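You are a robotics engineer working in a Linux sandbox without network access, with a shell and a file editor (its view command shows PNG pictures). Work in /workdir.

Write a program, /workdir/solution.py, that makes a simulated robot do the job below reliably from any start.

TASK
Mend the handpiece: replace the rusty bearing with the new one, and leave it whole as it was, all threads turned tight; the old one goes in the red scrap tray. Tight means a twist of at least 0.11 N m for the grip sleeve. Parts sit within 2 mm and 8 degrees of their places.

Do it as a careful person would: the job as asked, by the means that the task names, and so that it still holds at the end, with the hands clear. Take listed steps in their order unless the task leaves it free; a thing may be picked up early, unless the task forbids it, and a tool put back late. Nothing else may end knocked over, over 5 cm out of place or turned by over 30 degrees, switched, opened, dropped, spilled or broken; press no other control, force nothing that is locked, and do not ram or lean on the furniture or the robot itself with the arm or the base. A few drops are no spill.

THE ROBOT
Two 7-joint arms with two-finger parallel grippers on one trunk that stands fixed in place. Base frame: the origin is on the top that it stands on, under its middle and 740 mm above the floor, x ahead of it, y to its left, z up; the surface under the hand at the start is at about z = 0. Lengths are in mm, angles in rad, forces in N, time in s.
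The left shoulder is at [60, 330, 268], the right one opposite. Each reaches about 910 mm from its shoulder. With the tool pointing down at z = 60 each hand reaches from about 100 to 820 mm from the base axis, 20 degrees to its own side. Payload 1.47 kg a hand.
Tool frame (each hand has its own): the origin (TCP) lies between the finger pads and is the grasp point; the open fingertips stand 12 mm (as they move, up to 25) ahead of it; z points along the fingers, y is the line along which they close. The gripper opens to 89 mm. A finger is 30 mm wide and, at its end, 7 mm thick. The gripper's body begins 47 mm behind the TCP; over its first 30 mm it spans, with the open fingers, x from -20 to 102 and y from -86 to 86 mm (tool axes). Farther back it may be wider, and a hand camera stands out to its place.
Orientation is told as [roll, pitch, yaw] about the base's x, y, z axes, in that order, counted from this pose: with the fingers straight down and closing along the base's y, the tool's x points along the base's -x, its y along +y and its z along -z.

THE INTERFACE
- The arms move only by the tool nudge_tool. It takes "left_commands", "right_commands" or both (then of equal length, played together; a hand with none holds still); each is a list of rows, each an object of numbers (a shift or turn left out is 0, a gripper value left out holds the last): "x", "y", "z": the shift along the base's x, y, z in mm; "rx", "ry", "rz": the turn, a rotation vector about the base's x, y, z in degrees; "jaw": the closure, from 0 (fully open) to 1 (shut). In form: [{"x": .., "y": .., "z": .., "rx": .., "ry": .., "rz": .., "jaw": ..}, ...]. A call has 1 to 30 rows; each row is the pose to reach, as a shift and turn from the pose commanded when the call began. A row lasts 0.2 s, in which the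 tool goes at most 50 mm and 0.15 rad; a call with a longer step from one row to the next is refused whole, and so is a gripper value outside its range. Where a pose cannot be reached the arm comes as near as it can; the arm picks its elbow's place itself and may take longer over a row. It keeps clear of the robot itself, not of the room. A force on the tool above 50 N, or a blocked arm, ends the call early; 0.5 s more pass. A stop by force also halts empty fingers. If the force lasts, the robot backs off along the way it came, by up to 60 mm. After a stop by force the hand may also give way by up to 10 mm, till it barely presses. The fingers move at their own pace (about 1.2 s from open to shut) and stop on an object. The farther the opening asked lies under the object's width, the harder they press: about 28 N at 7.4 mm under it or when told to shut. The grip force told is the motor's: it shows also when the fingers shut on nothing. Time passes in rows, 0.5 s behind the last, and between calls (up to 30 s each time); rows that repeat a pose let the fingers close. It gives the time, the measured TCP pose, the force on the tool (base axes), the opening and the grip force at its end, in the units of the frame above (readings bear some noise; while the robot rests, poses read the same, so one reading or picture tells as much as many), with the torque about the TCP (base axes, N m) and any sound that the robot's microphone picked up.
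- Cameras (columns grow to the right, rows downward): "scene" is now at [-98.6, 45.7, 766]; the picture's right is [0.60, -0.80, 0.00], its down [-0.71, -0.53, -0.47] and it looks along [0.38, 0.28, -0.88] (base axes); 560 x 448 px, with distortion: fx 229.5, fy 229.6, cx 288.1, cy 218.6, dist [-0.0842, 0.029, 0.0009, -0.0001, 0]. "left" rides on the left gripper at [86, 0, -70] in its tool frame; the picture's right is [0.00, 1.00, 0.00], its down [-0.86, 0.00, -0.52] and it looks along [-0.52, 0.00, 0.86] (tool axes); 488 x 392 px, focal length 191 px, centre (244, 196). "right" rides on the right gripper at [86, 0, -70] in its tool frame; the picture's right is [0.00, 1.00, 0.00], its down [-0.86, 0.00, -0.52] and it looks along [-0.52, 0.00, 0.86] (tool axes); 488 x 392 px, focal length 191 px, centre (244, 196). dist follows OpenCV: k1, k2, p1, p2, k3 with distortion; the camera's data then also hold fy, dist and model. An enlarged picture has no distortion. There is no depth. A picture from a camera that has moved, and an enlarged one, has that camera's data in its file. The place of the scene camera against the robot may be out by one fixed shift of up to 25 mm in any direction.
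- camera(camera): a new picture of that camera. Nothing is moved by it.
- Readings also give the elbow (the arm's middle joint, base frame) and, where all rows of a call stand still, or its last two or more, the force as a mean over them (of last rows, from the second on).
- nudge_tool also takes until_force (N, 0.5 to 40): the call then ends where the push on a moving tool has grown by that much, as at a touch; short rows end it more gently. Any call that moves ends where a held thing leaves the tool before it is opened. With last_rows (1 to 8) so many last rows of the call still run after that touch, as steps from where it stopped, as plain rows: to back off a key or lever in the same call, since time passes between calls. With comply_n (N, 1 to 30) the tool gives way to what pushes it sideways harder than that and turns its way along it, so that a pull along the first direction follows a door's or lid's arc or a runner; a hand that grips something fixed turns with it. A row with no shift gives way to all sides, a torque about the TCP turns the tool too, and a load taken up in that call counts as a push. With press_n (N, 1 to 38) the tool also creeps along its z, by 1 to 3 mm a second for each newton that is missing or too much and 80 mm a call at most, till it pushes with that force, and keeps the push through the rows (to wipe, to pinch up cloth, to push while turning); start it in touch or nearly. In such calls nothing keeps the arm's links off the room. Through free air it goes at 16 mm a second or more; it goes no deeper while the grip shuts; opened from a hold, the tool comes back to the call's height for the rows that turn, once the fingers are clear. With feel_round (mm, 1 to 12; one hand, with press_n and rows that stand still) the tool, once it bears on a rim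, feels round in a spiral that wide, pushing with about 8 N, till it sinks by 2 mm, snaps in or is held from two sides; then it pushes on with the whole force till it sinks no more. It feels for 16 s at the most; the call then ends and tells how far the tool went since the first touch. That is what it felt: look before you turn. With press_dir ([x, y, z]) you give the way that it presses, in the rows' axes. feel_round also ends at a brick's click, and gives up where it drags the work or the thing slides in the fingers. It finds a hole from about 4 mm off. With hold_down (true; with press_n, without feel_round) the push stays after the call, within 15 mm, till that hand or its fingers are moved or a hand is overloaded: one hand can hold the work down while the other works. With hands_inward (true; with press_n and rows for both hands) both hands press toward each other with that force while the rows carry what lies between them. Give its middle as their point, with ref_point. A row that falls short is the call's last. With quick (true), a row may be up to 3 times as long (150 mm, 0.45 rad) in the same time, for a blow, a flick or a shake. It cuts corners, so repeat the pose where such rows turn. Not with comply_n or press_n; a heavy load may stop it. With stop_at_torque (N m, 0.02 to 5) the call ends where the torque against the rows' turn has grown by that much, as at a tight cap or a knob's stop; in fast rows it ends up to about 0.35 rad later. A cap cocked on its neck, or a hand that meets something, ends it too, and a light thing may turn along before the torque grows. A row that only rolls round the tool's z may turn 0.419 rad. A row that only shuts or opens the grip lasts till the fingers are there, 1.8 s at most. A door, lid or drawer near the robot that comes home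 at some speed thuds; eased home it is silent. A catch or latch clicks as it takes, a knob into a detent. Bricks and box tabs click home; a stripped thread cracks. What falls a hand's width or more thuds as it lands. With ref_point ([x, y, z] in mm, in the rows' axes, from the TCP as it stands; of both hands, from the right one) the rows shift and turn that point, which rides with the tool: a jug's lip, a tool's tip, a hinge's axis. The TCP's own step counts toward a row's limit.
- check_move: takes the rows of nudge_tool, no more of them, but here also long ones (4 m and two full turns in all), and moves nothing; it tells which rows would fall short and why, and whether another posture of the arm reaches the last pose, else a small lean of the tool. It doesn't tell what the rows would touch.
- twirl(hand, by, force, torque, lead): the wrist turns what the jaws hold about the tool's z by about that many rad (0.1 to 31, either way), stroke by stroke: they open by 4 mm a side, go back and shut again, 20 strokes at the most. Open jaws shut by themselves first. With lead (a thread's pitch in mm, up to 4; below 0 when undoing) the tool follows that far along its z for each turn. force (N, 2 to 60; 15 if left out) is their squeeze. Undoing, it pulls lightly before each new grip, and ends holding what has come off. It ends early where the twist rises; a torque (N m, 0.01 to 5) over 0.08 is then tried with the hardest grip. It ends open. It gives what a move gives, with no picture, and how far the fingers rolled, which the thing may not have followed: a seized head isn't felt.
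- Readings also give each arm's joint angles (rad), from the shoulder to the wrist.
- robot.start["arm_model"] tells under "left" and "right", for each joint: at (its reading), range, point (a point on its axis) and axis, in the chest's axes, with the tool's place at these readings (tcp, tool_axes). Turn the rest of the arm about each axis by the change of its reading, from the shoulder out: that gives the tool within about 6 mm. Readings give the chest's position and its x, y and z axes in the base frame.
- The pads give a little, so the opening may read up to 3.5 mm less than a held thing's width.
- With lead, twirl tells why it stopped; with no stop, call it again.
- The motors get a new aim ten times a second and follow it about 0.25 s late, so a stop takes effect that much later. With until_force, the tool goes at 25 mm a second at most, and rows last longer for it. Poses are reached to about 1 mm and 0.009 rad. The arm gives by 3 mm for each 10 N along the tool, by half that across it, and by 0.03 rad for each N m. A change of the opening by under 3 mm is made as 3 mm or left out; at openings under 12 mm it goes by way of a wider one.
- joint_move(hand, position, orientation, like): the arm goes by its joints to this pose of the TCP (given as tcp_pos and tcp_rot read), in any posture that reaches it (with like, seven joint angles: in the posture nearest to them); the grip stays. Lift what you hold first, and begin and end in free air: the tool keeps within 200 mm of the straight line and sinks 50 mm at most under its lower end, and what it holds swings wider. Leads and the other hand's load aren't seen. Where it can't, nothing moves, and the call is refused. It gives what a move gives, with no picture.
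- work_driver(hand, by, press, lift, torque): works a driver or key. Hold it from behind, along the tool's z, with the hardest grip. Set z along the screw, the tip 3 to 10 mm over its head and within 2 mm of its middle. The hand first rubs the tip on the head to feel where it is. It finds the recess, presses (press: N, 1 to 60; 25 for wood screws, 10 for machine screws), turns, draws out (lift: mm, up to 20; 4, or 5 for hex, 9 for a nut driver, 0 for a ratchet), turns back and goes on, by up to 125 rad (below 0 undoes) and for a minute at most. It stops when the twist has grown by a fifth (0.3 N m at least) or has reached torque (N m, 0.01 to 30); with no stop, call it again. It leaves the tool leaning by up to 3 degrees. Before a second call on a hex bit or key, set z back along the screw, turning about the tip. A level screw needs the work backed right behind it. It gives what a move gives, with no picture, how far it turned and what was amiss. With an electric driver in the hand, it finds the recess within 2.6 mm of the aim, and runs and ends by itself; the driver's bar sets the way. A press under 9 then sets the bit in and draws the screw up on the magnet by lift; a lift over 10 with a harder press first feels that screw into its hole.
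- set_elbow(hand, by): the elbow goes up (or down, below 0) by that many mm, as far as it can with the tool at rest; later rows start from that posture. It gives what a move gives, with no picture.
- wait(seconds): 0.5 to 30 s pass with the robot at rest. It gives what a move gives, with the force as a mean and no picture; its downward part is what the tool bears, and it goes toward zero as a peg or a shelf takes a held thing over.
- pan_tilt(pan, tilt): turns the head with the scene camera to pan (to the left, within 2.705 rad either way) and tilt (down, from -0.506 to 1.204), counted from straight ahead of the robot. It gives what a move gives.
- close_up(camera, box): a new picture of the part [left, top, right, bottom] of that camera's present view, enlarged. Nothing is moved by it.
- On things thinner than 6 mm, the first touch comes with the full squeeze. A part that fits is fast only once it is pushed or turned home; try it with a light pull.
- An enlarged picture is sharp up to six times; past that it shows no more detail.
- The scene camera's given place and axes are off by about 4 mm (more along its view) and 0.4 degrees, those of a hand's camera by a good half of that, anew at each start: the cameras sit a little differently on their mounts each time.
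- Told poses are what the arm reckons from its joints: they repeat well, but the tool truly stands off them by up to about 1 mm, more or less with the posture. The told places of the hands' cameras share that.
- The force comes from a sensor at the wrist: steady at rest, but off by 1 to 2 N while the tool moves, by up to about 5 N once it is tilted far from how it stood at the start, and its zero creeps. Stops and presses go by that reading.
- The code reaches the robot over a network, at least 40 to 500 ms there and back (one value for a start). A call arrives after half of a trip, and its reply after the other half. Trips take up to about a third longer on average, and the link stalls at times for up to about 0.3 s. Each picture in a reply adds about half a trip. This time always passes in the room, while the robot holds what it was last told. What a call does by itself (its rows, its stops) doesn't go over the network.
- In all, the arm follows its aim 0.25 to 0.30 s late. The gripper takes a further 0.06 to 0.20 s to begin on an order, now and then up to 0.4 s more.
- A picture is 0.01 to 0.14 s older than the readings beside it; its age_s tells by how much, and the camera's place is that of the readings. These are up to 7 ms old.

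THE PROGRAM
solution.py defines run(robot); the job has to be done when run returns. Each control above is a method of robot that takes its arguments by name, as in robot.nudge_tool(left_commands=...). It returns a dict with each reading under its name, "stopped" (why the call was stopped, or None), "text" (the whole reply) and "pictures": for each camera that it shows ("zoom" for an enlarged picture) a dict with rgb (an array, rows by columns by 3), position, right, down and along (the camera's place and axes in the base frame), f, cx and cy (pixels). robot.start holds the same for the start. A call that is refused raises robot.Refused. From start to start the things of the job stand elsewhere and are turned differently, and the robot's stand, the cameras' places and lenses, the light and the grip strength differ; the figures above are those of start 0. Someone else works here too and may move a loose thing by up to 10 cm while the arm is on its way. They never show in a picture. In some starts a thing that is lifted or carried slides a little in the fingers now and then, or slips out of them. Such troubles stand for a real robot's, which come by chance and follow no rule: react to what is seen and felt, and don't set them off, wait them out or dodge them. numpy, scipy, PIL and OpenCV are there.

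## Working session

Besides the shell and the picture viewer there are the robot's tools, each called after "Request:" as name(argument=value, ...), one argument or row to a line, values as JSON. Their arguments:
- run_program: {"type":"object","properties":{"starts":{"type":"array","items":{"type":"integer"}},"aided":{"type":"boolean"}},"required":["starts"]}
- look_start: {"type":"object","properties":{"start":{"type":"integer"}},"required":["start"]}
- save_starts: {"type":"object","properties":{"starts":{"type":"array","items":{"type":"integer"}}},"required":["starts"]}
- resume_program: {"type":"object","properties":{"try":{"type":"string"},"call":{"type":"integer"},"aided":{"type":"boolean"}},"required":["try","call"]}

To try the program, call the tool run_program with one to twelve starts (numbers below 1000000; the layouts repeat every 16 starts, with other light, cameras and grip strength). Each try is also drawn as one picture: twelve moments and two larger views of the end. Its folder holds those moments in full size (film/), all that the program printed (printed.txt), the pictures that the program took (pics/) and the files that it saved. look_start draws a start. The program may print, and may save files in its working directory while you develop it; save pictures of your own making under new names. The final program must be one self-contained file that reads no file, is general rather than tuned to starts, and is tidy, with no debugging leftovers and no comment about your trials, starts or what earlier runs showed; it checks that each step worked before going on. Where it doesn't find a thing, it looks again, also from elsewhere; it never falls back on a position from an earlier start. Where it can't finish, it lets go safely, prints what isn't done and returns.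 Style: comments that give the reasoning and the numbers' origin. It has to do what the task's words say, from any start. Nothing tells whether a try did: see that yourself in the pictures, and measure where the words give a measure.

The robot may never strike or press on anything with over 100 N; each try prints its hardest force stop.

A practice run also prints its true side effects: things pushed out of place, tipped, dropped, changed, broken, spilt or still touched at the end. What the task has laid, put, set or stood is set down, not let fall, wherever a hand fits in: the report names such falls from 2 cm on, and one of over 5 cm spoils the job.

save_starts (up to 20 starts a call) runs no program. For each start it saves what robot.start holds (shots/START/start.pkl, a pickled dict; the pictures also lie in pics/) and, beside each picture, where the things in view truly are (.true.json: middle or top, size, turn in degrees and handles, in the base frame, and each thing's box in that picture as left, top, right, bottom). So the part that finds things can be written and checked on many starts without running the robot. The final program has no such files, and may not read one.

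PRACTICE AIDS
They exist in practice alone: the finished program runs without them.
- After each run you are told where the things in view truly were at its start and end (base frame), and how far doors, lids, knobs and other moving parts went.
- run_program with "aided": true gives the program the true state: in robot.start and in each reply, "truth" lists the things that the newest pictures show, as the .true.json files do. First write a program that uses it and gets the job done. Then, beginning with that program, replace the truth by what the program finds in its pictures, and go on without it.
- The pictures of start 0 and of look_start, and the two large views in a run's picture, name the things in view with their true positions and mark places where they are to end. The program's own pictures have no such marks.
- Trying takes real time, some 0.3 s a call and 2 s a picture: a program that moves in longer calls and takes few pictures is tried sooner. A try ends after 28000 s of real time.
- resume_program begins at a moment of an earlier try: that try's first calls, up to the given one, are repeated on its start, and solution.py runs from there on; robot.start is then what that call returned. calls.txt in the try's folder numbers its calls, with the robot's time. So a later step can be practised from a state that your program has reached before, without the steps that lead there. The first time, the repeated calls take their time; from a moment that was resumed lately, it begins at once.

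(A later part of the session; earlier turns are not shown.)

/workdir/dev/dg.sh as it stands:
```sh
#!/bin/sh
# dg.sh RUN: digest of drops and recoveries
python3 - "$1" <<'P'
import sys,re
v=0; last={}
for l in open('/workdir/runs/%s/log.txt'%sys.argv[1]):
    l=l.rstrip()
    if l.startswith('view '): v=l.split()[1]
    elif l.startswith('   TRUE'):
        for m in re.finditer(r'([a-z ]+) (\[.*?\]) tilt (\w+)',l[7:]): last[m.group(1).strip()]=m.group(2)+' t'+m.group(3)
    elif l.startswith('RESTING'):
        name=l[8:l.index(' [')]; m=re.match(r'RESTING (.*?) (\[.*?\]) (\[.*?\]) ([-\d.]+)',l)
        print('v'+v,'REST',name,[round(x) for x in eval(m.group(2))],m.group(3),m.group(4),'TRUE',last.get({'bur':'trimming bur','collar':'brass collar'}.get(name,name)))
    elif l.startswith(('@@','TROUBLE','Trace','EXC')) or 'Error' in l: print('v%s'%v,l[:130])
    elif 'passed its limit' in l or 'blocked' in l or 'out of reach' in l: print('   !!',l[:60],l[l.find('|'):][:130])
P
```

Request:
run_program(
  starts=[0,9,4,2,13,6,7,11],
  aided=true,
)

```text
start 0: the program ran to its end; ended at 128 s after 92 calls; force stops 0; side effects: none; picture: runs/041_start0/film.png
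truly, at the start (base frame, mm): new bearing middle [158.0, 237.0, 21.0], turned -82.0 degrees; trimming bur middle [265.0, 172.0, 169.0], turned -90.0 degrees; grip sleeve middle [265.0, 172.0, 118.0], turned -90.0 degrees; dust cap middle [265.0, 172.0, 156.0], turned -90.0 degrees; scrap top [225.0, 88.0, 4.0], turned -18.0 degrees; red scrap tray middle [225.0, 88.0, 10.0], turned -18.0 degrees; yellow lower cast middle [249.0, -57.0, 17.0], turned -90.0 degrees; handpiece leaflet middle [584.0, 172.0, 133.0], turned -90.0 degrees
truly, at the end (base frame, mm): new bearing middle [158.0, 237.0, 21.0], turned -82.0 degrees; trimming bur middle [197.0, 220.0, 36.0], turned -129.0 degrees; grip sleeve middle [265.0, 172.0, 118.0], turned -90.0 degrees; dust cap middle [326.0, 236.0, 7.0], turned -21.0 degrees; scrap top [225.0, 88.0, 4.0], turned -18.0 degrees; handpiece leaflet middle [584.0, 172.0, 133.0], turned -90.0 degrees; red scrap tray middle [225.0, 88.0, 10.0], turned -18.0 degrees; parts board middle [177.0, 218.0, 13.0], turned -82.0 degrees
Stopped: the part has left the fingers. Not done: take off the dust cap; take off the grip sleeve; take off the collar; take off the rusty bearing; fit the new bearing; fit the collar; fit the grip sleeve; fit the dust cap; fit the bur.
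While getting clear: the part has left the fingers

start 9: the program ran to its end; ended at 94 s after 58 calls; force stops 0; side effects: none; picture: runs/041_start9/film.png
truly, at the start (base frame, mm): trimming bur middle [165.0, 172.0, 169.0], turned -90.0 degrees; grip sleeve middle [165.0, 172.0, 118.0], turned -90.0 degrees; dust cap middle [165.0, 172.0, 156.0], turned -90.0 degrees; scrap top [223.0, 96.0, 4.0], turned -143.0 degrees; handpiece leaflet middle [507.0, 167.0, 133.0], turned -90.0 degrees; red scrap tray middle [223.0, 96.0, 10.0], turned -143.0 degrees; upper articulator frame middle [303.0, -100.0, 10.0], turned -90.0 degrees; yellow lower cast middle [149.0, -57.0, 17.0], turned -90.0 degrees
truly, at the end (base frame, mm): new bearing middle [51.0, 200.0, 21.0], turned -84.0 degrees; trimming bur middle [89.0, 183.0, 36.0], turned -62.0 degrees; grip sleeve middle [165.0, 172.0, 118.0], turned -90.0 degrees; scrap top [223.0, 96.0, 4.0], turned -143.0 degrees; parts board middle [70.0, 180.0, 13.0], turned -84.0 degrees; red scrap tray middle [223.0, 96.0, 10.0], turned -143.0 degrees; plaster mould middle [155.0, -651.0, 14.0], turned -90.0 degrees; guide pin middle [314.0, -554.0, 61.0], turned -90.0 degrees; gold flask bottom middle [155.0, -773.0, 17.0], turned -90.0 degrees
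Stopped: the part has left the fingers. Not done: take off the bur; take off the dust cap; take off the grip sleeve; take off the collar; take off the rusty bearing; fit the new bearing; fit the collar; fit the grip sleeve; fit the dust cap; fit the bur.
While getting clear: the part has left the fingers

start 4: the program ran to its end; ended at 163 s after 92 calls; force stops 0; side effects: hp cap on the floor; picture: runs/041_start4/film.png
truly, at the start (base frame, mm): grip sleeve middle [215.0, 422.0, 118.0], turned -90.0 degrees; dust cap middle [215.0, 422.0, 156.0], turned -90.0 degrees; scrap top [106.0, 592.0, 4.0], turned 3.0 degrees; lower articulator frame middle [250.0, -20.0, 14.0], turned -90.0 degrees; red post middle [364.0, -136.0, 50.0], turned -90.0 degrees; articulator leaflet middle [579.0, -20.0, 133.0], turned -90.0 degrees; upper articulator frame middle [353.0, 150.0, 10.0], turned -90.0 degrees; cross bar middle [385.0, -20.0, 4.0], turned -90.0 degrees
truly, at the end (base frame, mm): grip sleeve middle [215.0, 422.0, 118.0], turned -90.0 degrees; dust cap middle [312.0, 2269.0, -734.0], turned 114.0 degrees; scrap top [106.0, 592.0, 4.0], turned 3.0 degrees; parts board middle [311.0, 463.0, 13.0], turned -104.0 degrees; red scrap tray middle [106.0, 592.0, 10.0], turned 3.0 degrees; handpiece leaflet middle [534.0, 422.0, 133.0], turned -90.0 degrees; flask clamp middle [245.0, -685.0, 103.0], turned -90.0 degrees
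Stopped: the part has left the fingers. Not done: take off the dust cap; take off the grip sleeve; take off the collar; take off the rusty bearing; fit the new bearing; fit the collar; fit the grip sleeve; fit the dust cap; fit the bur.
While getting clear: the part has left the fingers

start 2: the program ran to its end; ended at 168 s after 91 calls; force stops 0; side effects: none; picture: runs/041_start2/film.png
truly, at the start (base frame, mm): new bearing middle [291.0, 329.0, 21.0], turned -75.0 degrees; trimming bur middle [265.0, 172.0, 169.0], turned -90.0 degrees; grip sleeve middle [265.0, 172.0, 118.0], turned -90.0 degrees; dust cap middle [265.0, 172.0, 156.0], turned -90.0 degrees; scrap top [350.0, 180.0, 4.0], turned -91.0 degrees; handpiece leaflet middle [584.0, 172.0, 133.0], turned -90.0 degrees; upper articulator frame middle [403.0, -100.0, 10.0], turned -90.0 degrees; yellow lower cast middle [249.0, -57.0, 17.0], turned -90.0 degrees; red scrap tray middle [350.0, 180.0, 10.0], turned -91.0 degrees; parts board middle [312.0, 312.0, 13.0], turned -75.0 degrees
truly, at the end (base frame, mm): trimming bur middle [332.0, 317.0, 36.0], turned -57.0 degrees; grip sleeve middle [265.0, 172.0, 118.0], turned -90.0 degrees; dust cap middle [204.0, 33.0, 5.0], turned -98.0 degrees; scrap top [350.0, 180.0, 4.0], turned -91.0 degrees; yellow lower cast middle [249.0, -57.0, 17.0], turned -90.0 degrees; black mounting plate middle [250.0, -152.0, 7.0], turned -90.0 degrees; red scrap tray middle [350.0, 180.0, 10.0], turned -91.0 degrees
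Stopped: the part has left the fingers. Not done: take off the dust cap; take off the grip sleeve; take off the collar; take off the rusty bearing; fit the new bearing; fit the collar; fit the grip sleeve; fit the dust cap; fit the bur.
While getting clear: the part has left the fingers

start 13: the program ran to its end; ended at 132 s after 92 calls; force stops 0; side effects: none; picture: runs/041_start13/film.png
truly, at the start (base frame, mm): trimming bur middle [265.0, 222.0, 169.0], turned -90.0 degrees; grip sleeve middle [265.0, 222.0, 118.0], turned -90.0 degrees; dust cap middle [265.0, 222.0, 156.0], turned -90.0 degrees; scrap top [351.0, 201.0, 4.0], turned -133.0 degrees; parts board middle [310.0, 336.0, 13.0], turned -105.0 degrees; yellow lower cast middle [249.0, -7.0, 17.0], turned -90.0 degrees
truly, at the end (base frame, mm): trimming bur middle [330.0, 331.0, 36.0], turned -67.0 degrees; grip sleeve middle [265.0, 222.0, 118.0], turned -90.0 degrees; dust cap middle [170.0, 105.0, 5.0], turned -160.0 degrees; scrap top [351.0, 201.0, 4.0], turned -133.0 degrees; yellow lower cast middle [249.0, -7.0, 17.0], turned -90.0 degrees; red scrap tray middle [351.0, 201.0, 10.0], turned -133.0 degrees
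Stopped: the part has left the fingers. Not done: take off the dust cap; take off the grip sleeve; take off the collar; take off the rusty bearing; fit the new bearing; fit the collar; fit the grip sleeve; fit the dust cap; fit the bur.
While getting clear: the part has left the fingers

start 6: the program ran to its end; ended at 92 s after 59 calls; force stops 0; side effects: none; picture: runs/041_start6/film.png
truly, at the start (base frame, mm): new bearing middle [311.0, 246.0, 21.0], turned -69.0 degrees; trimming bur middle [265.0, 172.0, 169.0], turned -90.0 degrees; grip sleeve middle [265.0, 172.0, 118.0], turned -90.0 degrees; dust cap middle [265.0, 172.0, 156.0], turned -90.0 degrees; scrap top [214.0, 94.0, 4.0], turned 42.0 degrees; handpiece leaflet middle [609.0, 172.0, 133.0], turned -88.0 degrees; upper articulator frame middle [403.0, -100.0, 10.0], turned -90.0 degrees; yellow lower cast middle [249.0, -57.0, 17.0], turned -90.0 degrees; parts board middle [334.0, 232.0, 13.0], turned -69.0 degrees; articulator leaflet middle [629.0, -270.0, 133.0], turned -90.0 degrees
truly, at the end (base frame, mm): new bearing middle [311.0, 246.0, 21.0], turned -69.0 degrees; trimming bur middle [353.0, 239.0, 36.0], turned -131.0 degrees; grip sleeve middle [265.0, 172.0, 118.0], turned -90.0 degrees; dust cap middle [265.0, 172.0, 156.0], turned -90.0 degrees; scrap top [214.0, 94.0, 4.0], turned 42.0 degrees; parts board middle [334.0, 232.0, 13.0], turned -69.0 degrees; handpiece leaflet middle [609.0, 172.0, 133.0], turned -88.0 degrees; red scrap tray middle [214.0, 94.0, 10.0], turned 42.0 degrees
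Stopped: the part has left the fingers. Not done: take off the bur; take off the dust cap; take off the grip sleeve; take off the collar; take off the rusty bearing; fit the new bearing; fit the collar; fit the grip sleeve; fit the dust cap; fit the bur.
While getting clear: the part has left the fingers

start 7: the program ran to its end; ended at 72 s after 46 calls; force stops 0; side effects: none; picture: runs/041_start7/film.png
truly, at the start (base frame, mm): trimming bur middle [265.0, 172.0, 169.0], turned -90.0 degrees; grip sleeve middle [265.0, 172.0, 118.0], turned -90.0 degrees; dust cap middle [265.0, 172.0, 156.0], turned -90.0 degrees; scrap top [233.0, 79.0, 4.0], turned -176.0 degrees
truly, at the end (base frame, mm): trimming bur middle [265.0, 172.0, 169.0], turned -106.0 degrees; grip sleeve middle [265.0, 172.0, 118.0], turned -90.0 degrees; dust cap middle [265.0, 172.0, 156.0], turned -90.0 degrees; scrap top [233.0, 79.0, 4.0], turned -176.0 degrees; red scrap tray middle [233.0, 79.0, 10.0], turned -176.0 degrees; parts board middle [405.0, 163.0, 13.0], turned -128.0 degrees
Stopped: the part has left the fingers. Not done: take off the bur; take off the dust cap; take off the grip sleeve; take off the collar; take off the rusty bearing; fit the new bearing; fit the collar; fit the grip sleeve; fit the dust cap; fit the bur.
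While getting clear: the part has left the fingers

start 11: the program ran to its end; ended at 335 s after 133 calls; force stops 0; side effects: none; picture: runs/041_start11/film.png
truly, at the start (base frame, mm): trimming bur middle [265.0, 172.0, 169.0], turned -90.0 degrees; grip sleeve middle [265.0, 172.0, 118.0], turned -90.0 degrees; dust cap middle [265.0, 172.0, 156.0], turned -90.0 degrees; scrap top [228.0, 82.0, 4.0], turned 140.0 degrees
truly, at the end (base frame, mm): new bearing middle [322.0, 223.0, 21.0], turned -63.0 degrees; trimming bur middle [364.0, 219.0, 36.0], turned -121.0 degrees; grip sleeve middle [265.0, 172.0, 121.0], turned -10.0 degrees; dust cap middle [300.0, 305.0, 5.0], turned -118.0 degrees; scrap top [228.0, 82.0, 4.0], turned 140.0 degrees; parts board middle [346.0, 210.0, 13.0], turned -63.0 degrees; red scrap tray middle [228.0, 82.0, 10.0], turned 140.0 degrees; handpiece leaflet middle [584.0, 172.0, 133.0], turned -90.0 degrees; yellow lower cast middle [249.0, -57.0, 17.0], turned -90.0 degrees
Stopped: the part has left the fingers. Not done: take off the grip sleeve; take off the collar; take off the rusty bearing; fit the new bearing; fit the collar; fit the grip sleeve; fit the dust cap; fit the bur.
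While getting clear: the part has left the fingers
```

```bash
cd /workdir; dev/dg.sh 041_start7 | head -40; wc -l src/*
```

```text
v0 @@ will drop ['dust cap', 'grip sleeve', 'collar', 'rusty bearing', 'new bearing']
v13 TROUBLE the part has left the fingers
   50 src/a_head.py
   86 src/b_shapes.py
  205 src/c_vision.py
   84 src/d_plan.py
  182 src/e_arm.py
  408 src/f_job.py
  555 src/g_steps.py
    2 src/z_run.py
 1572 total
```

```bash
cd /workdir; cat src/g_steps.py
```

```text
class Job(Bench):
    def __init__(self, robot):
        super().__init__(robot)
        self.held = None                # the part in the fingers,
        self.in_hand = None             # and its pose in the tool's frame
        self.unloaded = np.zeros(3)     # the force reading with nothing touched

    # ---- small moves ----

    def ease(self, shift, limit, wring=0.0):
        """Push down or pull up by `shift`, with about `limit` at most. Returns whether it got there.

        A load along the tool bends the arm sideways too, which would jam the part: so give way.
        Wringing to and fro about the part's axis turns most of the friction away from the push.
        """
        arm, way = self.arm, math.copysign(1, shift)
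        goal, straight, heights = arm.tcp[2] + shift, arm.aim_tool, []
        trace = []  #DEV
        pivot = self.in_hand.origin if self.held else TCP
        wring *= math.cos(lean_of(straight))    # a level hand would swing the whole arm about
        for stroke in range(60):
            load, to_go = arm.force - self.unloaded, way * (goal - arm.tcp[2])
            spare = limit + way * load[2]
            heights.append(way * arm.tcp[2])
            trace.append('%.1f:%.1f(%.0f)' % (arm.tcp[2], load[2], np.hypot(*load[:2])))  #DEV
            done = to_go < 0.3 or (stroke > 0 and (arm.heard('pop') or arm.heard('snap')))
            if done or (stroke > 2 and spare < 3 and heights[-1] - heights[-4] < 0.5):
                break
            # The arm gives by 0.3 mm a newton along the tool and by half of that across it.
            step = np.clip(0.3 * spare, -1, 3.0 if wring and limit > 12 else 1.2)
            aside = 0.12 * load[:2] * (np.hypot(*load[:2]) > 1)
            arm.move(arm.aim + arm.aim_tool @ pivot + np.r_[aside, way * step],
                     turn(wring * (-1) ** stroke * UP) @ straight, pivot, step=1.5, rest=2, loaded=True)
        LOG('ease', wring, ' '.join(trace))
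        if wring:
            arm.move(arm.aim + arm.aim_tool @ pivot + [0.12, 0.12, 0.25] * load, straight, pivot, rest=1, loaded=True)
        return done

    def take(self, part, foot, tool, lead=None):
        """Go down or up along a part that stands upright with its foot at a place, and grip it."""
        arm = self.arm
        if arm.opening < part.width + 10:
            arm.fingers(part.width + 14)
        # However the tool leans, the middle of the pads comes to the same place on the part.
        goal = foot + ((lead or part.lead) - PADS[2]) * UP - tool @ PADS
        if np.linalg.norm(turn_vector(tool @ arm.aim_tool.T)) > 0.5:
            arm.swing(at(goal, arm.aim[2]), tool)
        arm.settle(at(goal, max(arm.aim[2], goal[2])), tool)
        if arm.aim[2] > goal[2] + 0.5 and self.touch(goal[2], step=4, force=6) is not None:
            raise Trouble('the fingers met something on the way to the %s' % part.name)
        self.grip(part, foot, UP)

    def grip(self, part, foot, axis, allowed=2.0):
        """Shut the fingers on a part, given its foot, the direction of its axis, and how far its width may be off."""
        arm = self.arm
        self.unloaded = arm.force.copy()
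        arm.fingers(0)
        width = arm.opening
        if abs(width - part.width) > allowed:
            arm.fingers(max(width, part.width) + 14)
            raise Trouble('the fingers closed to %.1f mm on the %s' % (width, part.name))
        # The pads centre the part along y, and square it.
        x, _, z = axis @ arm.aim_tool
        self.in_hand = Pose((foot - arm.tcp) @ arm.tool * [1, 0, 1], facing(0, math.atan2(-x, -z)).T)
        self.held, arm.holding = part, width

    def release(self):
        self.arm.fingers(self.held.width + 14)
        self.held, self.arm.holding = None, 0.0

    def note_drop(self):
        """If the held part has left the fingers, it counts as lost from where the hand is."""
        if self.held and self.arm.emptied():
            self.lose(self.held, self.arm.tcp)
            self.held, self.arm.holding = None, 0.0

    def held_lean(self):
        """The tool's lean at which the held part is upright."""
        return lean_of(self.in_hand.axes.T)

    def see_held(self):
        """Measure how far the held part has slid down in the fingers since it was gripped."""
        arm, part = self.arm, self.held
        view = arm.look(arm.tcp + arm.tool @ self.in_hand(part.shape.height / 2 * UP), 0.45 * part.shape.height + 13)
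        pads = min(part.lead - 15, part.shape.height / 2 + 20) * UP
        guess = Pose(view.tcp + view.tool @ self.in_hand(pads - 5 * UP), view.tool @ self.in_hand.axes)
        found = fit(view, [(part.shape, -pads)], guess, [0, 0.6, 9, 0.015, 0, 0])
        LOG('held', part.name, (found(-pads) - view.tcp) @ view.tool, found.match, 'was', self.in_hand.origin)
        if found.match > 0.35:
            self.in_hand.origin = (found(-pads) - view.tcp) @ view.tool

    def carry_over(self, place, tool):
        """Carry the held part to above a place, 15 mm higher than the spindle and no more."""
        self.travel(place, tool, SPINDLE_TOP + 15 + max(FINGERTIP, -(tool @ self.in_hand.origin)[2]))

    def carry_to(self, foot, tool):
        self.arm.settle(foot, tool, self.in_hand.origin)

    def foot(self):
        return self.arm.tcp + self.arm.tool @ self.in_hand.origin

    def lower(self, height, **options):
        """Lower the held part's foot to a height. Returns the foot's height at a touch, or None."""
        met = self.touch(self.arm.tcp[2] + height - self.foot()[2], **options)
        return None if met is None else self.foot()[2]

    def feel_in(self, mouth, tool, pitch, eased):
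        """Lower the held part 5 mm into or over a mouth. From its rim, try again a little aside."""
        for radius, angle in [(0, 0)] + [(1, k * 1.05) for k in range(6)] + [(2, k * 0.63) for k in range(10)]:
            aside = pitch * radius * toward(bearing_of(tool) + angle)
            self.carry_to(mouth + aside + 5 * UP, tool)
            self.unloaded = self.arm.force.copy()
            met = self.lower(mouth[2] - 5, step=0.6)
            LOG('entry', self.held.name, aside, met)
            if met is None or (eased and self.ease(-3, eased, wring=0.4)):
                return
            self.arm.move(self.arm.aim + 4 * UP, loaded=True)
            self.see_held()
        raise Trouble('the %s does not find its way in' % self.held.name)

    # ---- at the handpiece ----

    def work_tool(self, lean=0.0):
        return self.stance(at(self.axis, 120), lean=lean)

    def stroke_tool(self, way):
        """The tool's axes at the start of a stroke on the sleeve, 1 to screw it down and -1 to undo it.
        The camera sweeps the side that faces away from the arm's base."""
        return facing(self.arm.polar(self.axis)[0] + way * STROKE / 2)

    def come_to_handpiece(self, part, lean=0.0):
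        """Bring the open hand over the handpiece, and look where that stands."""
        self.travel(self.axis, self.work_tool(lean))
        self.arm.fingers(part.width + 14)
        self.arm.move(at(self.axis, 222), rest=1)
        self.see_axis()

    def see_on_spindle(self, part):
        """The height of a part's foot on the spindle, or None; it may be anywhere above its seat."""
        return self.see_height(part, part.seat - 2, SPINDLE_TOP if part in (OLD, NEW) else part.seat + 16)

    def find_on_spindle(self, part):
        foot = self.see_on_spindle(part)
        if foot is None:
            self.lose(part, self.axis)
            raise Trouble('the %s is not seen on the handpiece' % part.name)
        return foot

    def take_off(self, part):
        arm = self.arm
        # The bur is gripped with the lean that the arm will need to reach its block.
        lean = lean_of(self.stance(at(self.board(BUR_BLOCK), 70))) if part is BUR else 0.0
        self.come_to_handpiece(part, lean)
        tool, foot = self.work_tool(lean), self.find_on_spindle(part)
        if abs(foot - part.seat) < 1.2:
            foot = part.seat
        if part is SLEEVE:
            self.unscrew(foot)
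        elif part is CAP:
            self.free_cap(foot, tool)
        else:
            self.take(part, at(self.axis, self.wring_up(foot, tool) if part is OLD else foot), tool)
        clear = SPINDLE_TOP + 3
        while self.foot()[2] < clear - 1:
            if part is OLD:
                moved = self.ease(clear - self.foot()[2], 15, wring=0.6)
            else:
                moved = self.ease(1.5, 10) or self.ease(2.5, 15, wring=0.4)
                if moved and abs(arm.force[2] - self.unloaded[2]) < 2.5:
                    arm.move(arm.aim + max(clear - self.foot()[2], 0) * UP, step=3, rest=1, until_force=4)
            if not moved:
                self.release()
                raise Trouble('the %s does not come off' % part.name)
        self.mounted.remove(part)
        arm.move(arm.aim + 12 * UP)

    def wring_up(self, foot, tool):
        """Work the old bearing up near the spindle's top. It creeps in the pads, so grip deep and anew."""
        for _ in range(6):
            if foot > SPINDLE_TOP - 10:
                break
            self.take(OLD, at(self.axis, foot), tool, 18)
            self.ease(min(SPINDLE_TOP - 6 - foot, 17), 17, wring=0.6)
            self.release()
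            foot = self.see_height(OLD, foot - 1, SPINDLE_TOP) or foot
        return foot

    def free_cap(self, foot, tool):
        """Pull the cap out of its snap fit, and end holding it.

        The pads slip at about 18 N. A cap that sits tighter is lifted by the sleeve, which ends 1 mm
        under it and rises by 1 mm a turn; after 2.3 turns the cap can't snap back.
        """
        arm = self.arm
        for strokes in (5, 1, 0):
            self.take(CAP, at(self.axis, foot), tool)
            self.ease(1.2, 26)
            pull = self.unloaded[2] - arm.force[2]
            if pull < 7:
                return
            arm.move(arm.aim - 0.3 * pull * UP, step=2, rest=1, loaded=True)
            self.release()
            arm.fingers(SLEEVE.width + 14)
            sleeve = self.see_height(SLEEVE, SLEEVE.seat - 2, SLEEVE.seat + 5) or SLEEVE.seat
            for _ in range(strokes):
                self.take(SLEEVE, at(self.axis, sleeve), self.stroke_tool(-1))
                sleeve += STROKE / (2 * math.pi)
                arm.swing(arm.aim + STROKE / (2 * math.pi) * UP, self.stroke_tool(1), loaded=True)
                self.release()
            arm.swing(at(self.axis, CAP.seat + CAP.lead + 4), tool)
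            foot = self.see_height(CAP, CAP.seat - 1, CAP.seat + 8) or CAP.seat + 1
        raise Trouble('the dust cap does not come off')

    def twirl(self, way, **options):
        """One stroke on the sleeve. Returns what the robot tells of it."""
        arm = self.arm
        if np.linalg.norm(turn_vector(self.stroke_tool(way) @ arm.tool.T)) > 0.3:
            if arm.opening < SLEEVE.width + 5:
                arm.fingers(SLEEVE.width + 12)
            arm.swing(at(self.axis, arm.aim[2]), self.stroke_tool(way))
        return arm.do('twirl', by=way * STROKE, force=30 if way < 0 else 20, lead=way, **options)['text']

    def unscrew(self, foot):
        """Undo the sleeve's thread of three turns, and end holding it."""
        self.take(SLEEVE, at(self.axis, foot), self.stroke_tool(-1))
        if foot > SLEEVE.seat + 2:    # it may be off its thread already
            if self.ease(2.5, 6):
                return
            self.release()
            self.take(SLEEVE, at(self.axis, foot), self.stroke_tool(-1))
        if not any('come off' in self.twirl(-1) for _ in range(10)):
            self.release()
            raise Trouble('the grip sleeve does not come off its thread')
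        self.in_hand.origin[0] = 0

    def put_on(self, part):
        """Thread the held part over the spindle's top, or the bur into it, and let it go there."""
        tool = self.work_tool(self.held_lean())
        self.carry_over(self.axis, tool)
        self.see_held()
        self.carry_to(at(self.axis, SPINDLE_TOP + 15), tool)
        if self.held_lean() > -STEEP:    # from a level hand, the part hides the spindle
            self.see_axis()
        # The chamfers catch a part that is up to 0.9 mm off. A bearing is a tight fit from the start.
        self.feel_in(at(self.axis, SPINDLE_TOP), tool, 1.0, 15 if part is NEW else 8)
        self.push_down(part)
        self.mounted.append(part)

    def push_down(self, part):
        """Take the held part down the spindle as far as it goes by the grip alone, and let it go."""
        goal = part.seat + part.rests
        if part is NEW:
            # A leaning hand only starts the bearing; it is wrung home with an upright one.
            self.ease(-3 if self.held_lean() > 0.02 else goal - 1 - self.foot()[2], 17, wring=0.6)
        while part is not NEW and self.foot()[2] > goal + 1:
            if self.foot()[2] < goal + 6 or self.lower(goal + 4, step=2.5, force=4) is None:
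                self.lower(goal - 1.5, step=0.6)
            if self.foot()[2] > goal + 1 and not self.ease(-min(self.foot()[2] - goal, 4), 10, wring=0.3):
                break
        if part is BUR:
            self.ease(-3, 8)
        LOG('down', part.name, self.foot()[2])
        self.release()

    def seat(self, part):
        """See that a part on the spindle is down on its seat, and make it fast there."""
        if apart(self.arm.aim, self.axis) > 12 or self.arm.aim[2] > 230:
            self.come_to_handpiece(part)
        for _ in range(5):
            foot = self.find_on_spindle(part)
            if foot < part.seat + part.rests + (1.5 if part.rests else 1.0):
                break
            self.take(part, at(self.axis, foot), self.work_tool())
            self.push_down(part)
        else:
            raise Trouble('the %s does not go down to its seat' % part.name)
        if part is SLEEVE:
            self.screw(foot)
        if part is CAP:
            self.snap_on()

    def screw(self, foot):
        """Screw the sleeve down and tight, and measure the twist that it then holds."""
        arm = self.arm
        self.take(SLEEVE, at(self.axis, foot), self.stroke_tool(1))
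        for _ in range(11):
            if 'torque asked' in self.twirl(1, torque=0.16):
                break
        self.release()
        foot = self.see_height(SLEEVE, SLEEVE.seat - 2, SLEEVE.seat + 6)
        if foot is None or foot > SLEEVE.seat + 1:
            raise Trouble('the grip sleeve is not down on its thread')
        zero = arm.twist
        trace = []  #DEV
        self.take(SLEEVE, at(self.axis, SLEEVE.seat), facing(bearing_of(arm.aim_tool)))
        for _ in range(15):
            arm.move(arm.aim, turn(-0.005 * UP) @ arm.aim_tool, rest=2, loaded=True)
            twist = arm.twist - zero
            trace.append('%.3f:%.2f' % (bearing_of(arm.tool), twist))  #DEV
            if twist > 0.14:
                break
        LOG('twist', ' '.join(trace))
        self.release()
        if twist < 0.125:
            raise Trouble('the grip sleeve is not tight')

    def snap_on(self):
        """Press the cap home with the shut fingertips: that takes more than the pads can hold."""
        arm, tool = self.arm, self.work_tool()
        above = at(self.axis, SPINDLE_TOP + 8 + FINGERTIP)
        arm.move(above, tool)
        arm.fingers(0)
        arm.settle(above)
        self.unloaded = arm.force.copy()
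        self.touch(SPINDLE_TOP + FINGERTIP - 2, step=1.0)
        self.ease(-4, 42)
        snapped = arm.heard('snap')
        LOG('pressed', arm.tcp[2] - SPINDLE_TOP - FINGERTIP, snapped)
        arm.move(above, step=3, loaded=True)
        arm.fingers(CAP.width + 14)
        if not snapped:    # it may have been home already: try it with a light pull
            self.take(CAP, at(self.axis, CAP.seat), tool)
            loose = self.ease(1.5, 4.5)
            self.lower(CAP.seat, step=0.6)
            self.release()
            if loose:
                raise Trouble('the dust cap does not snap home')

    # ---- on the bench, the board and the tray ----

    def set_down(self, place, tool):
        """Lower the held part onto the ground at a place, and let it go."""
        part = self.held
        self.descend(place + 30 * UP - tool @ self.in_hand.origin, tool)
        if abs(self.held_lean()) < STEEP:
            self.see_held()
        self.carry_to(at(place, max(self.foot()[2] - 8, place[2] + 12)), tool)
        # A bearing is held above the fingertips, which then touch first.
        tips = self.foot()[2] - (self.arm.tcp + HAND @ tool.T)[:, 2].min()
        ground = place[2] + max(tips, 0)
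        met = self.lower(ground - 6, step=1.0)
        LOG('set down', part.name, met, ground)
        if met is None or met > ground + 8:
            raise Trouble('the %s did not meet its ground' % part.name)
        if tips > -0.5:
            self.arm.move(self.arm.aim + 1.0 * UP)
        self.release()
        self.parked[part] = place

    def park(self, spot, tool):
        """Put the held part on a spot of the bench."""
        self.carry_over(spot, tool)
        try:
            self.set_down(spot, tool)
        except Trouble:
            self.avoid(spot)
            raise

    def park_bur(self):
        """Stand the held bur in the block on the board."""
        place, tool = self.go_over('board', BUR_BLOCK, 70, self.held_lean())
        if self.arm.strain(at(place, 70), tool) > 10:
            self.put_on(BUR)
            raise Trouble('the bur needs another grip to reach its block')
        self.see_held()
        self.descend(at(place, BLOCK_TOP + 15) - tool @ self.in_hand.origin, tool)
        place = self.see_block()(BUR_BLOCK)
        self.see_held()
        self.feel_in(at(place, BLOCK_TOP - 2), tool, 2.5, 0)
        met = self.lower(BOARD_TOP - 3, step=1.0)
        LOG('bur in block', met)
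        if met is None or met > BOARD_TOP + 6:
            raise Trouble('the bur did not go into its block')
        self.release()
        self.on_board[BUR] = HOMES[BUR]

    def scrap(self):
        """Lay the held bearing into the tray, and see that it lies there."""
        place, tool = self.go_over('tray', np.zeros(3), TRAY_FLOOR + FINGERTIP)
        self.set_down(at(place, TRAY_FLOOR), tool)
        self.arm.move(self.arm.aim + 30 * UP, rest=1)
        if self.see_standing(OLD, at(place, TRAY_FLOOR), 14) is None:
            self.lose(OLD, place)

    def put_away(self):
        part = self.held
        if part is OLD:
            self.scrap()
        elif part and abs(self.held_lean()) > STEEP:
            # A fallen part: a short one is tipped over, a long one laid down for another grip.
            self.park(*self.choose_spot(part, 0.0 if part.long else TIP_OVER, across=part.long))
            self.lose(part, self.parked[part])
        elif part is BUR:
            self.park_bur()
        elif part:
            self.park(*self.choose_spot(part, self.held_lean()))

    def come_to_part(self, part):
        """Bring the open hand close over a part on the board or on the bench.

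        Returns the tool's axes for gripping it, and its foot, or None if it is no longer there.
        """
        arm = self.arm
        if part in self.on_board:
            offset = self.on_board[part]
            place, tool = self.go_over('board', offset, offset[2] + part.lead)
        else:
            place = self.parked[part]
            self.travel(place, self.stance(place + part.lead * UP))
            if self.see_standing(part, place, 7) is None:
                return None, None
            plan = Plan(arm.look(place, 170), place, 150, 0)
            tool = self.stance(place + part.lead * UP, bearing_of(arm.aim_tool), plan=plan)
            self.travel(place, tool)
        arm.fingers(part.width + 14)
        self.descend(place + (part.shape.height + 20) * UP - tool @ PADS, tool)
        foot = self.see_standing(part, place, 7)
        if part is BUR and foot is not None:    # the block tells its place better than its thin shank does
            foot = self.see_block()(HOMES[BUR])
        return tool, foot

    def fetch(self, part):
        """Pick up a part that stands on the board or on the bench."""
        arm = self.arm
        tool, foot = self.come_to_part(part)
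        self.lose(part, self.loose()[part])
        if foot is None:
            raise Trouble('the %s is not where it was' % part.name)
        # The lowest corner of the fingertips stays 1 mm above the ground.
        self.take(part, foot, tool, max(part.lead, self.ground(foot) + 1 + FINGERTIP + 15 * abs(tool[2, 0]) - foot[2]))
        arm.move(arm.aim + 26 * UP, step=3, until_force=8)

    # ---- parts that have slipped from the fingers, or have been moved ----

    def take_fallen(self, part, pose):
        """Pick up a part that lies on its side or upside down, with its top toward the camera if there is room."""
        arm, axis, ground = self.arm, pose.axes[:, 2], self.ground(pose.origin)
        half = part.shape.height / 2
        place = at(pose((part.lies[2] - half) * UP), ground + FINGERTIP)
        azimuth, known = arm.polar(place)[0], self.obstacles(place)
        bearing = math.atan2(axis[1], axis[0]) if axis[2] > -0.9 else bearing_of(self.stance(place, lean=0.0))
        # The wrist rolls 2.95 rad either way at most; the pads square the part by the rest.
        tools = [facing(azimuth + np.clip(wrap(bearing + back - azimuth), -2.95, 2.95)) for back in (0, math.pi)]
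        tool = max(tools, key=lambda axes: min(self.room(place, axes, known[known[:, 3] > 40]), 4))
        # A short part is held near the corner of the fingertips that is the lowest when tipping it.
        # If a finger lands on something, try farther along.
        for shift in (0, 8, -8) if part.long else (8, 0):
            self.travel(place + shift * tool[:, 0], tool)
            arm.fingers(part.width + 9)
            self.descend(at(arm.aim, ground + 60), tool)
            if self.touch(place[2] + 4, step=3, force=4) is None and self.touch(place[2] - 6) is not None:
                break
        else:
            raise Trouble('the fingers do not come down beside the %s' % part.name)
        LOG('tips', arm.tcp[2] - place[2])
        # The fingertips come forward by 1 mm as they shut from the sleeve's width.
        arm.move(arm.aim + (1.8 if part is SLEEVE else 0.8) * UP, rest=1)
        self.grip(part, pose(-half * UP), axis, 2.0 if part.long else 8.5)    # a ring may be held askew
        arm.move(arm.aim + 26 * UP, step=3, until_force=8)

    def recover(self, part):
        """Find a lost part and get it upright again: on the spindle, on the board or on the bench."""
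        self.arm.look()  #DEV
        if apart(self.lost_at, self.axis) < 30:
            self.come_to_handpiece(part)
            if self.see_on_spindle(part) is not None:
                return self.mounted.append(part)
        if part in HOMES and apart(self.lost_at, self.board(HOMES[part])) < 30:
            self.on_board[part] = HOMES[part]
            if self.come_to_part(part)[1] is not None:
                return
            del self.on_board[part]
        for _ in range(7):
            pose = self.search_for(part, self.lost_at)
            if pose.axes[2, 2] > 0.9 or (part is OLD and self.ground(pose.origin) == TRAY_FLOOR):
                self.parked[part] = at(pose.origin, self.ground(pose.origin))
                return
            self.lost_at = at(pose.origin, 0)
            self.take_fallen(part, pose)
            if part.long and self.held_lean() < 0:    # it stands best on the spindle, and a level hand reaches that
                self.put_on(part)
                return self.rise()
            self.put_away()
            if not self.lost(part):
                return
        raise Trouble('the %s could not be stood up' % part.name)

    # ---- the order of work ----

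    def remove(self, part):
        self.put_away()
        if self.lost(part):
            self.recover(part)
        if part in self.mounted and part in (CAP, SLEEVE, COLLAR):
            spot, tool = self.choose_spot(part)
            self.take_off(part)
            self.park(spot, tool)
        elif part in self.mounted:
            self.take_off(part)
        elif part is OLD and self.ground(self.parked[OLD]) != TRAY_FLOOR:
            self.fetch(part)
        self.put_away()
        if self.lost(part):
            raise Trouble('the %s is not where it was put' % part.name)

    def install(self, part):
        self.put_away()    # a part that would not go on is set down for a fresh grip
        if self.lost(part):
            self.recover(part)
        if part not in self.mounted:
            self.fetch(part)
            self.put_on(part)
        self.seat(part)

    def persist(self, step, *arguments):
        """Do a step; after a trouble, get clear and do it again from what is then found."""
        for attempts_left in range(5, -1, -1):
            LOG('==== step', step.__name__, *[a.name for a in arguments], attempts_left)
            try:
                return step(*arguments)
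            except Trouble as trouble:
                LOG('TROUBLE', trouble)
                self.arm.look()  #DEV
                self.note_drop()
                if not attempts_left or not self.arm:
                    raise
                self.rise()

    def get_clear(self):
        """Put down what is still held, and take the hand up and away."""
        for step in (self.put_away, self.rise, lambda: self.rise(400)):
            try:
                step()
            except Trouble as trouble:
                print('While getting clear:', trouble)
                self.note_drop()

    def work(self):
        steps = [('find the handpiece, the parts board and the scrap tray', self.survey),
                 ('measure the camera', self.measure_camera)]
        steps += [('take off the ' + part.name, self.remove, part) for part in (BUR, CAP, SLEEVE, COLLAR, OLD)]
        steps += [('fit the ' + part.name, self.install, part) for part in (NEW, COLLAR, SLEEVE, CAP, BUR)]
        steps = RESUME(self, steps)  #DEV
        try:
            while steps:
                KEEP(self, steps)  #DEV
                self.persist(*steps[0][1:])
                steps.pop(0)
            print('Done: the new bearing is in, the handpiece is whole and tight, the old bearing is in the tray.')
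        except Trouble as trouble:
            print('Stopped: %s. Not done: %s.' % (trouble, '; '.join(step[0] for step in steps)))
        if self.arm:
            self.get_clear()
```

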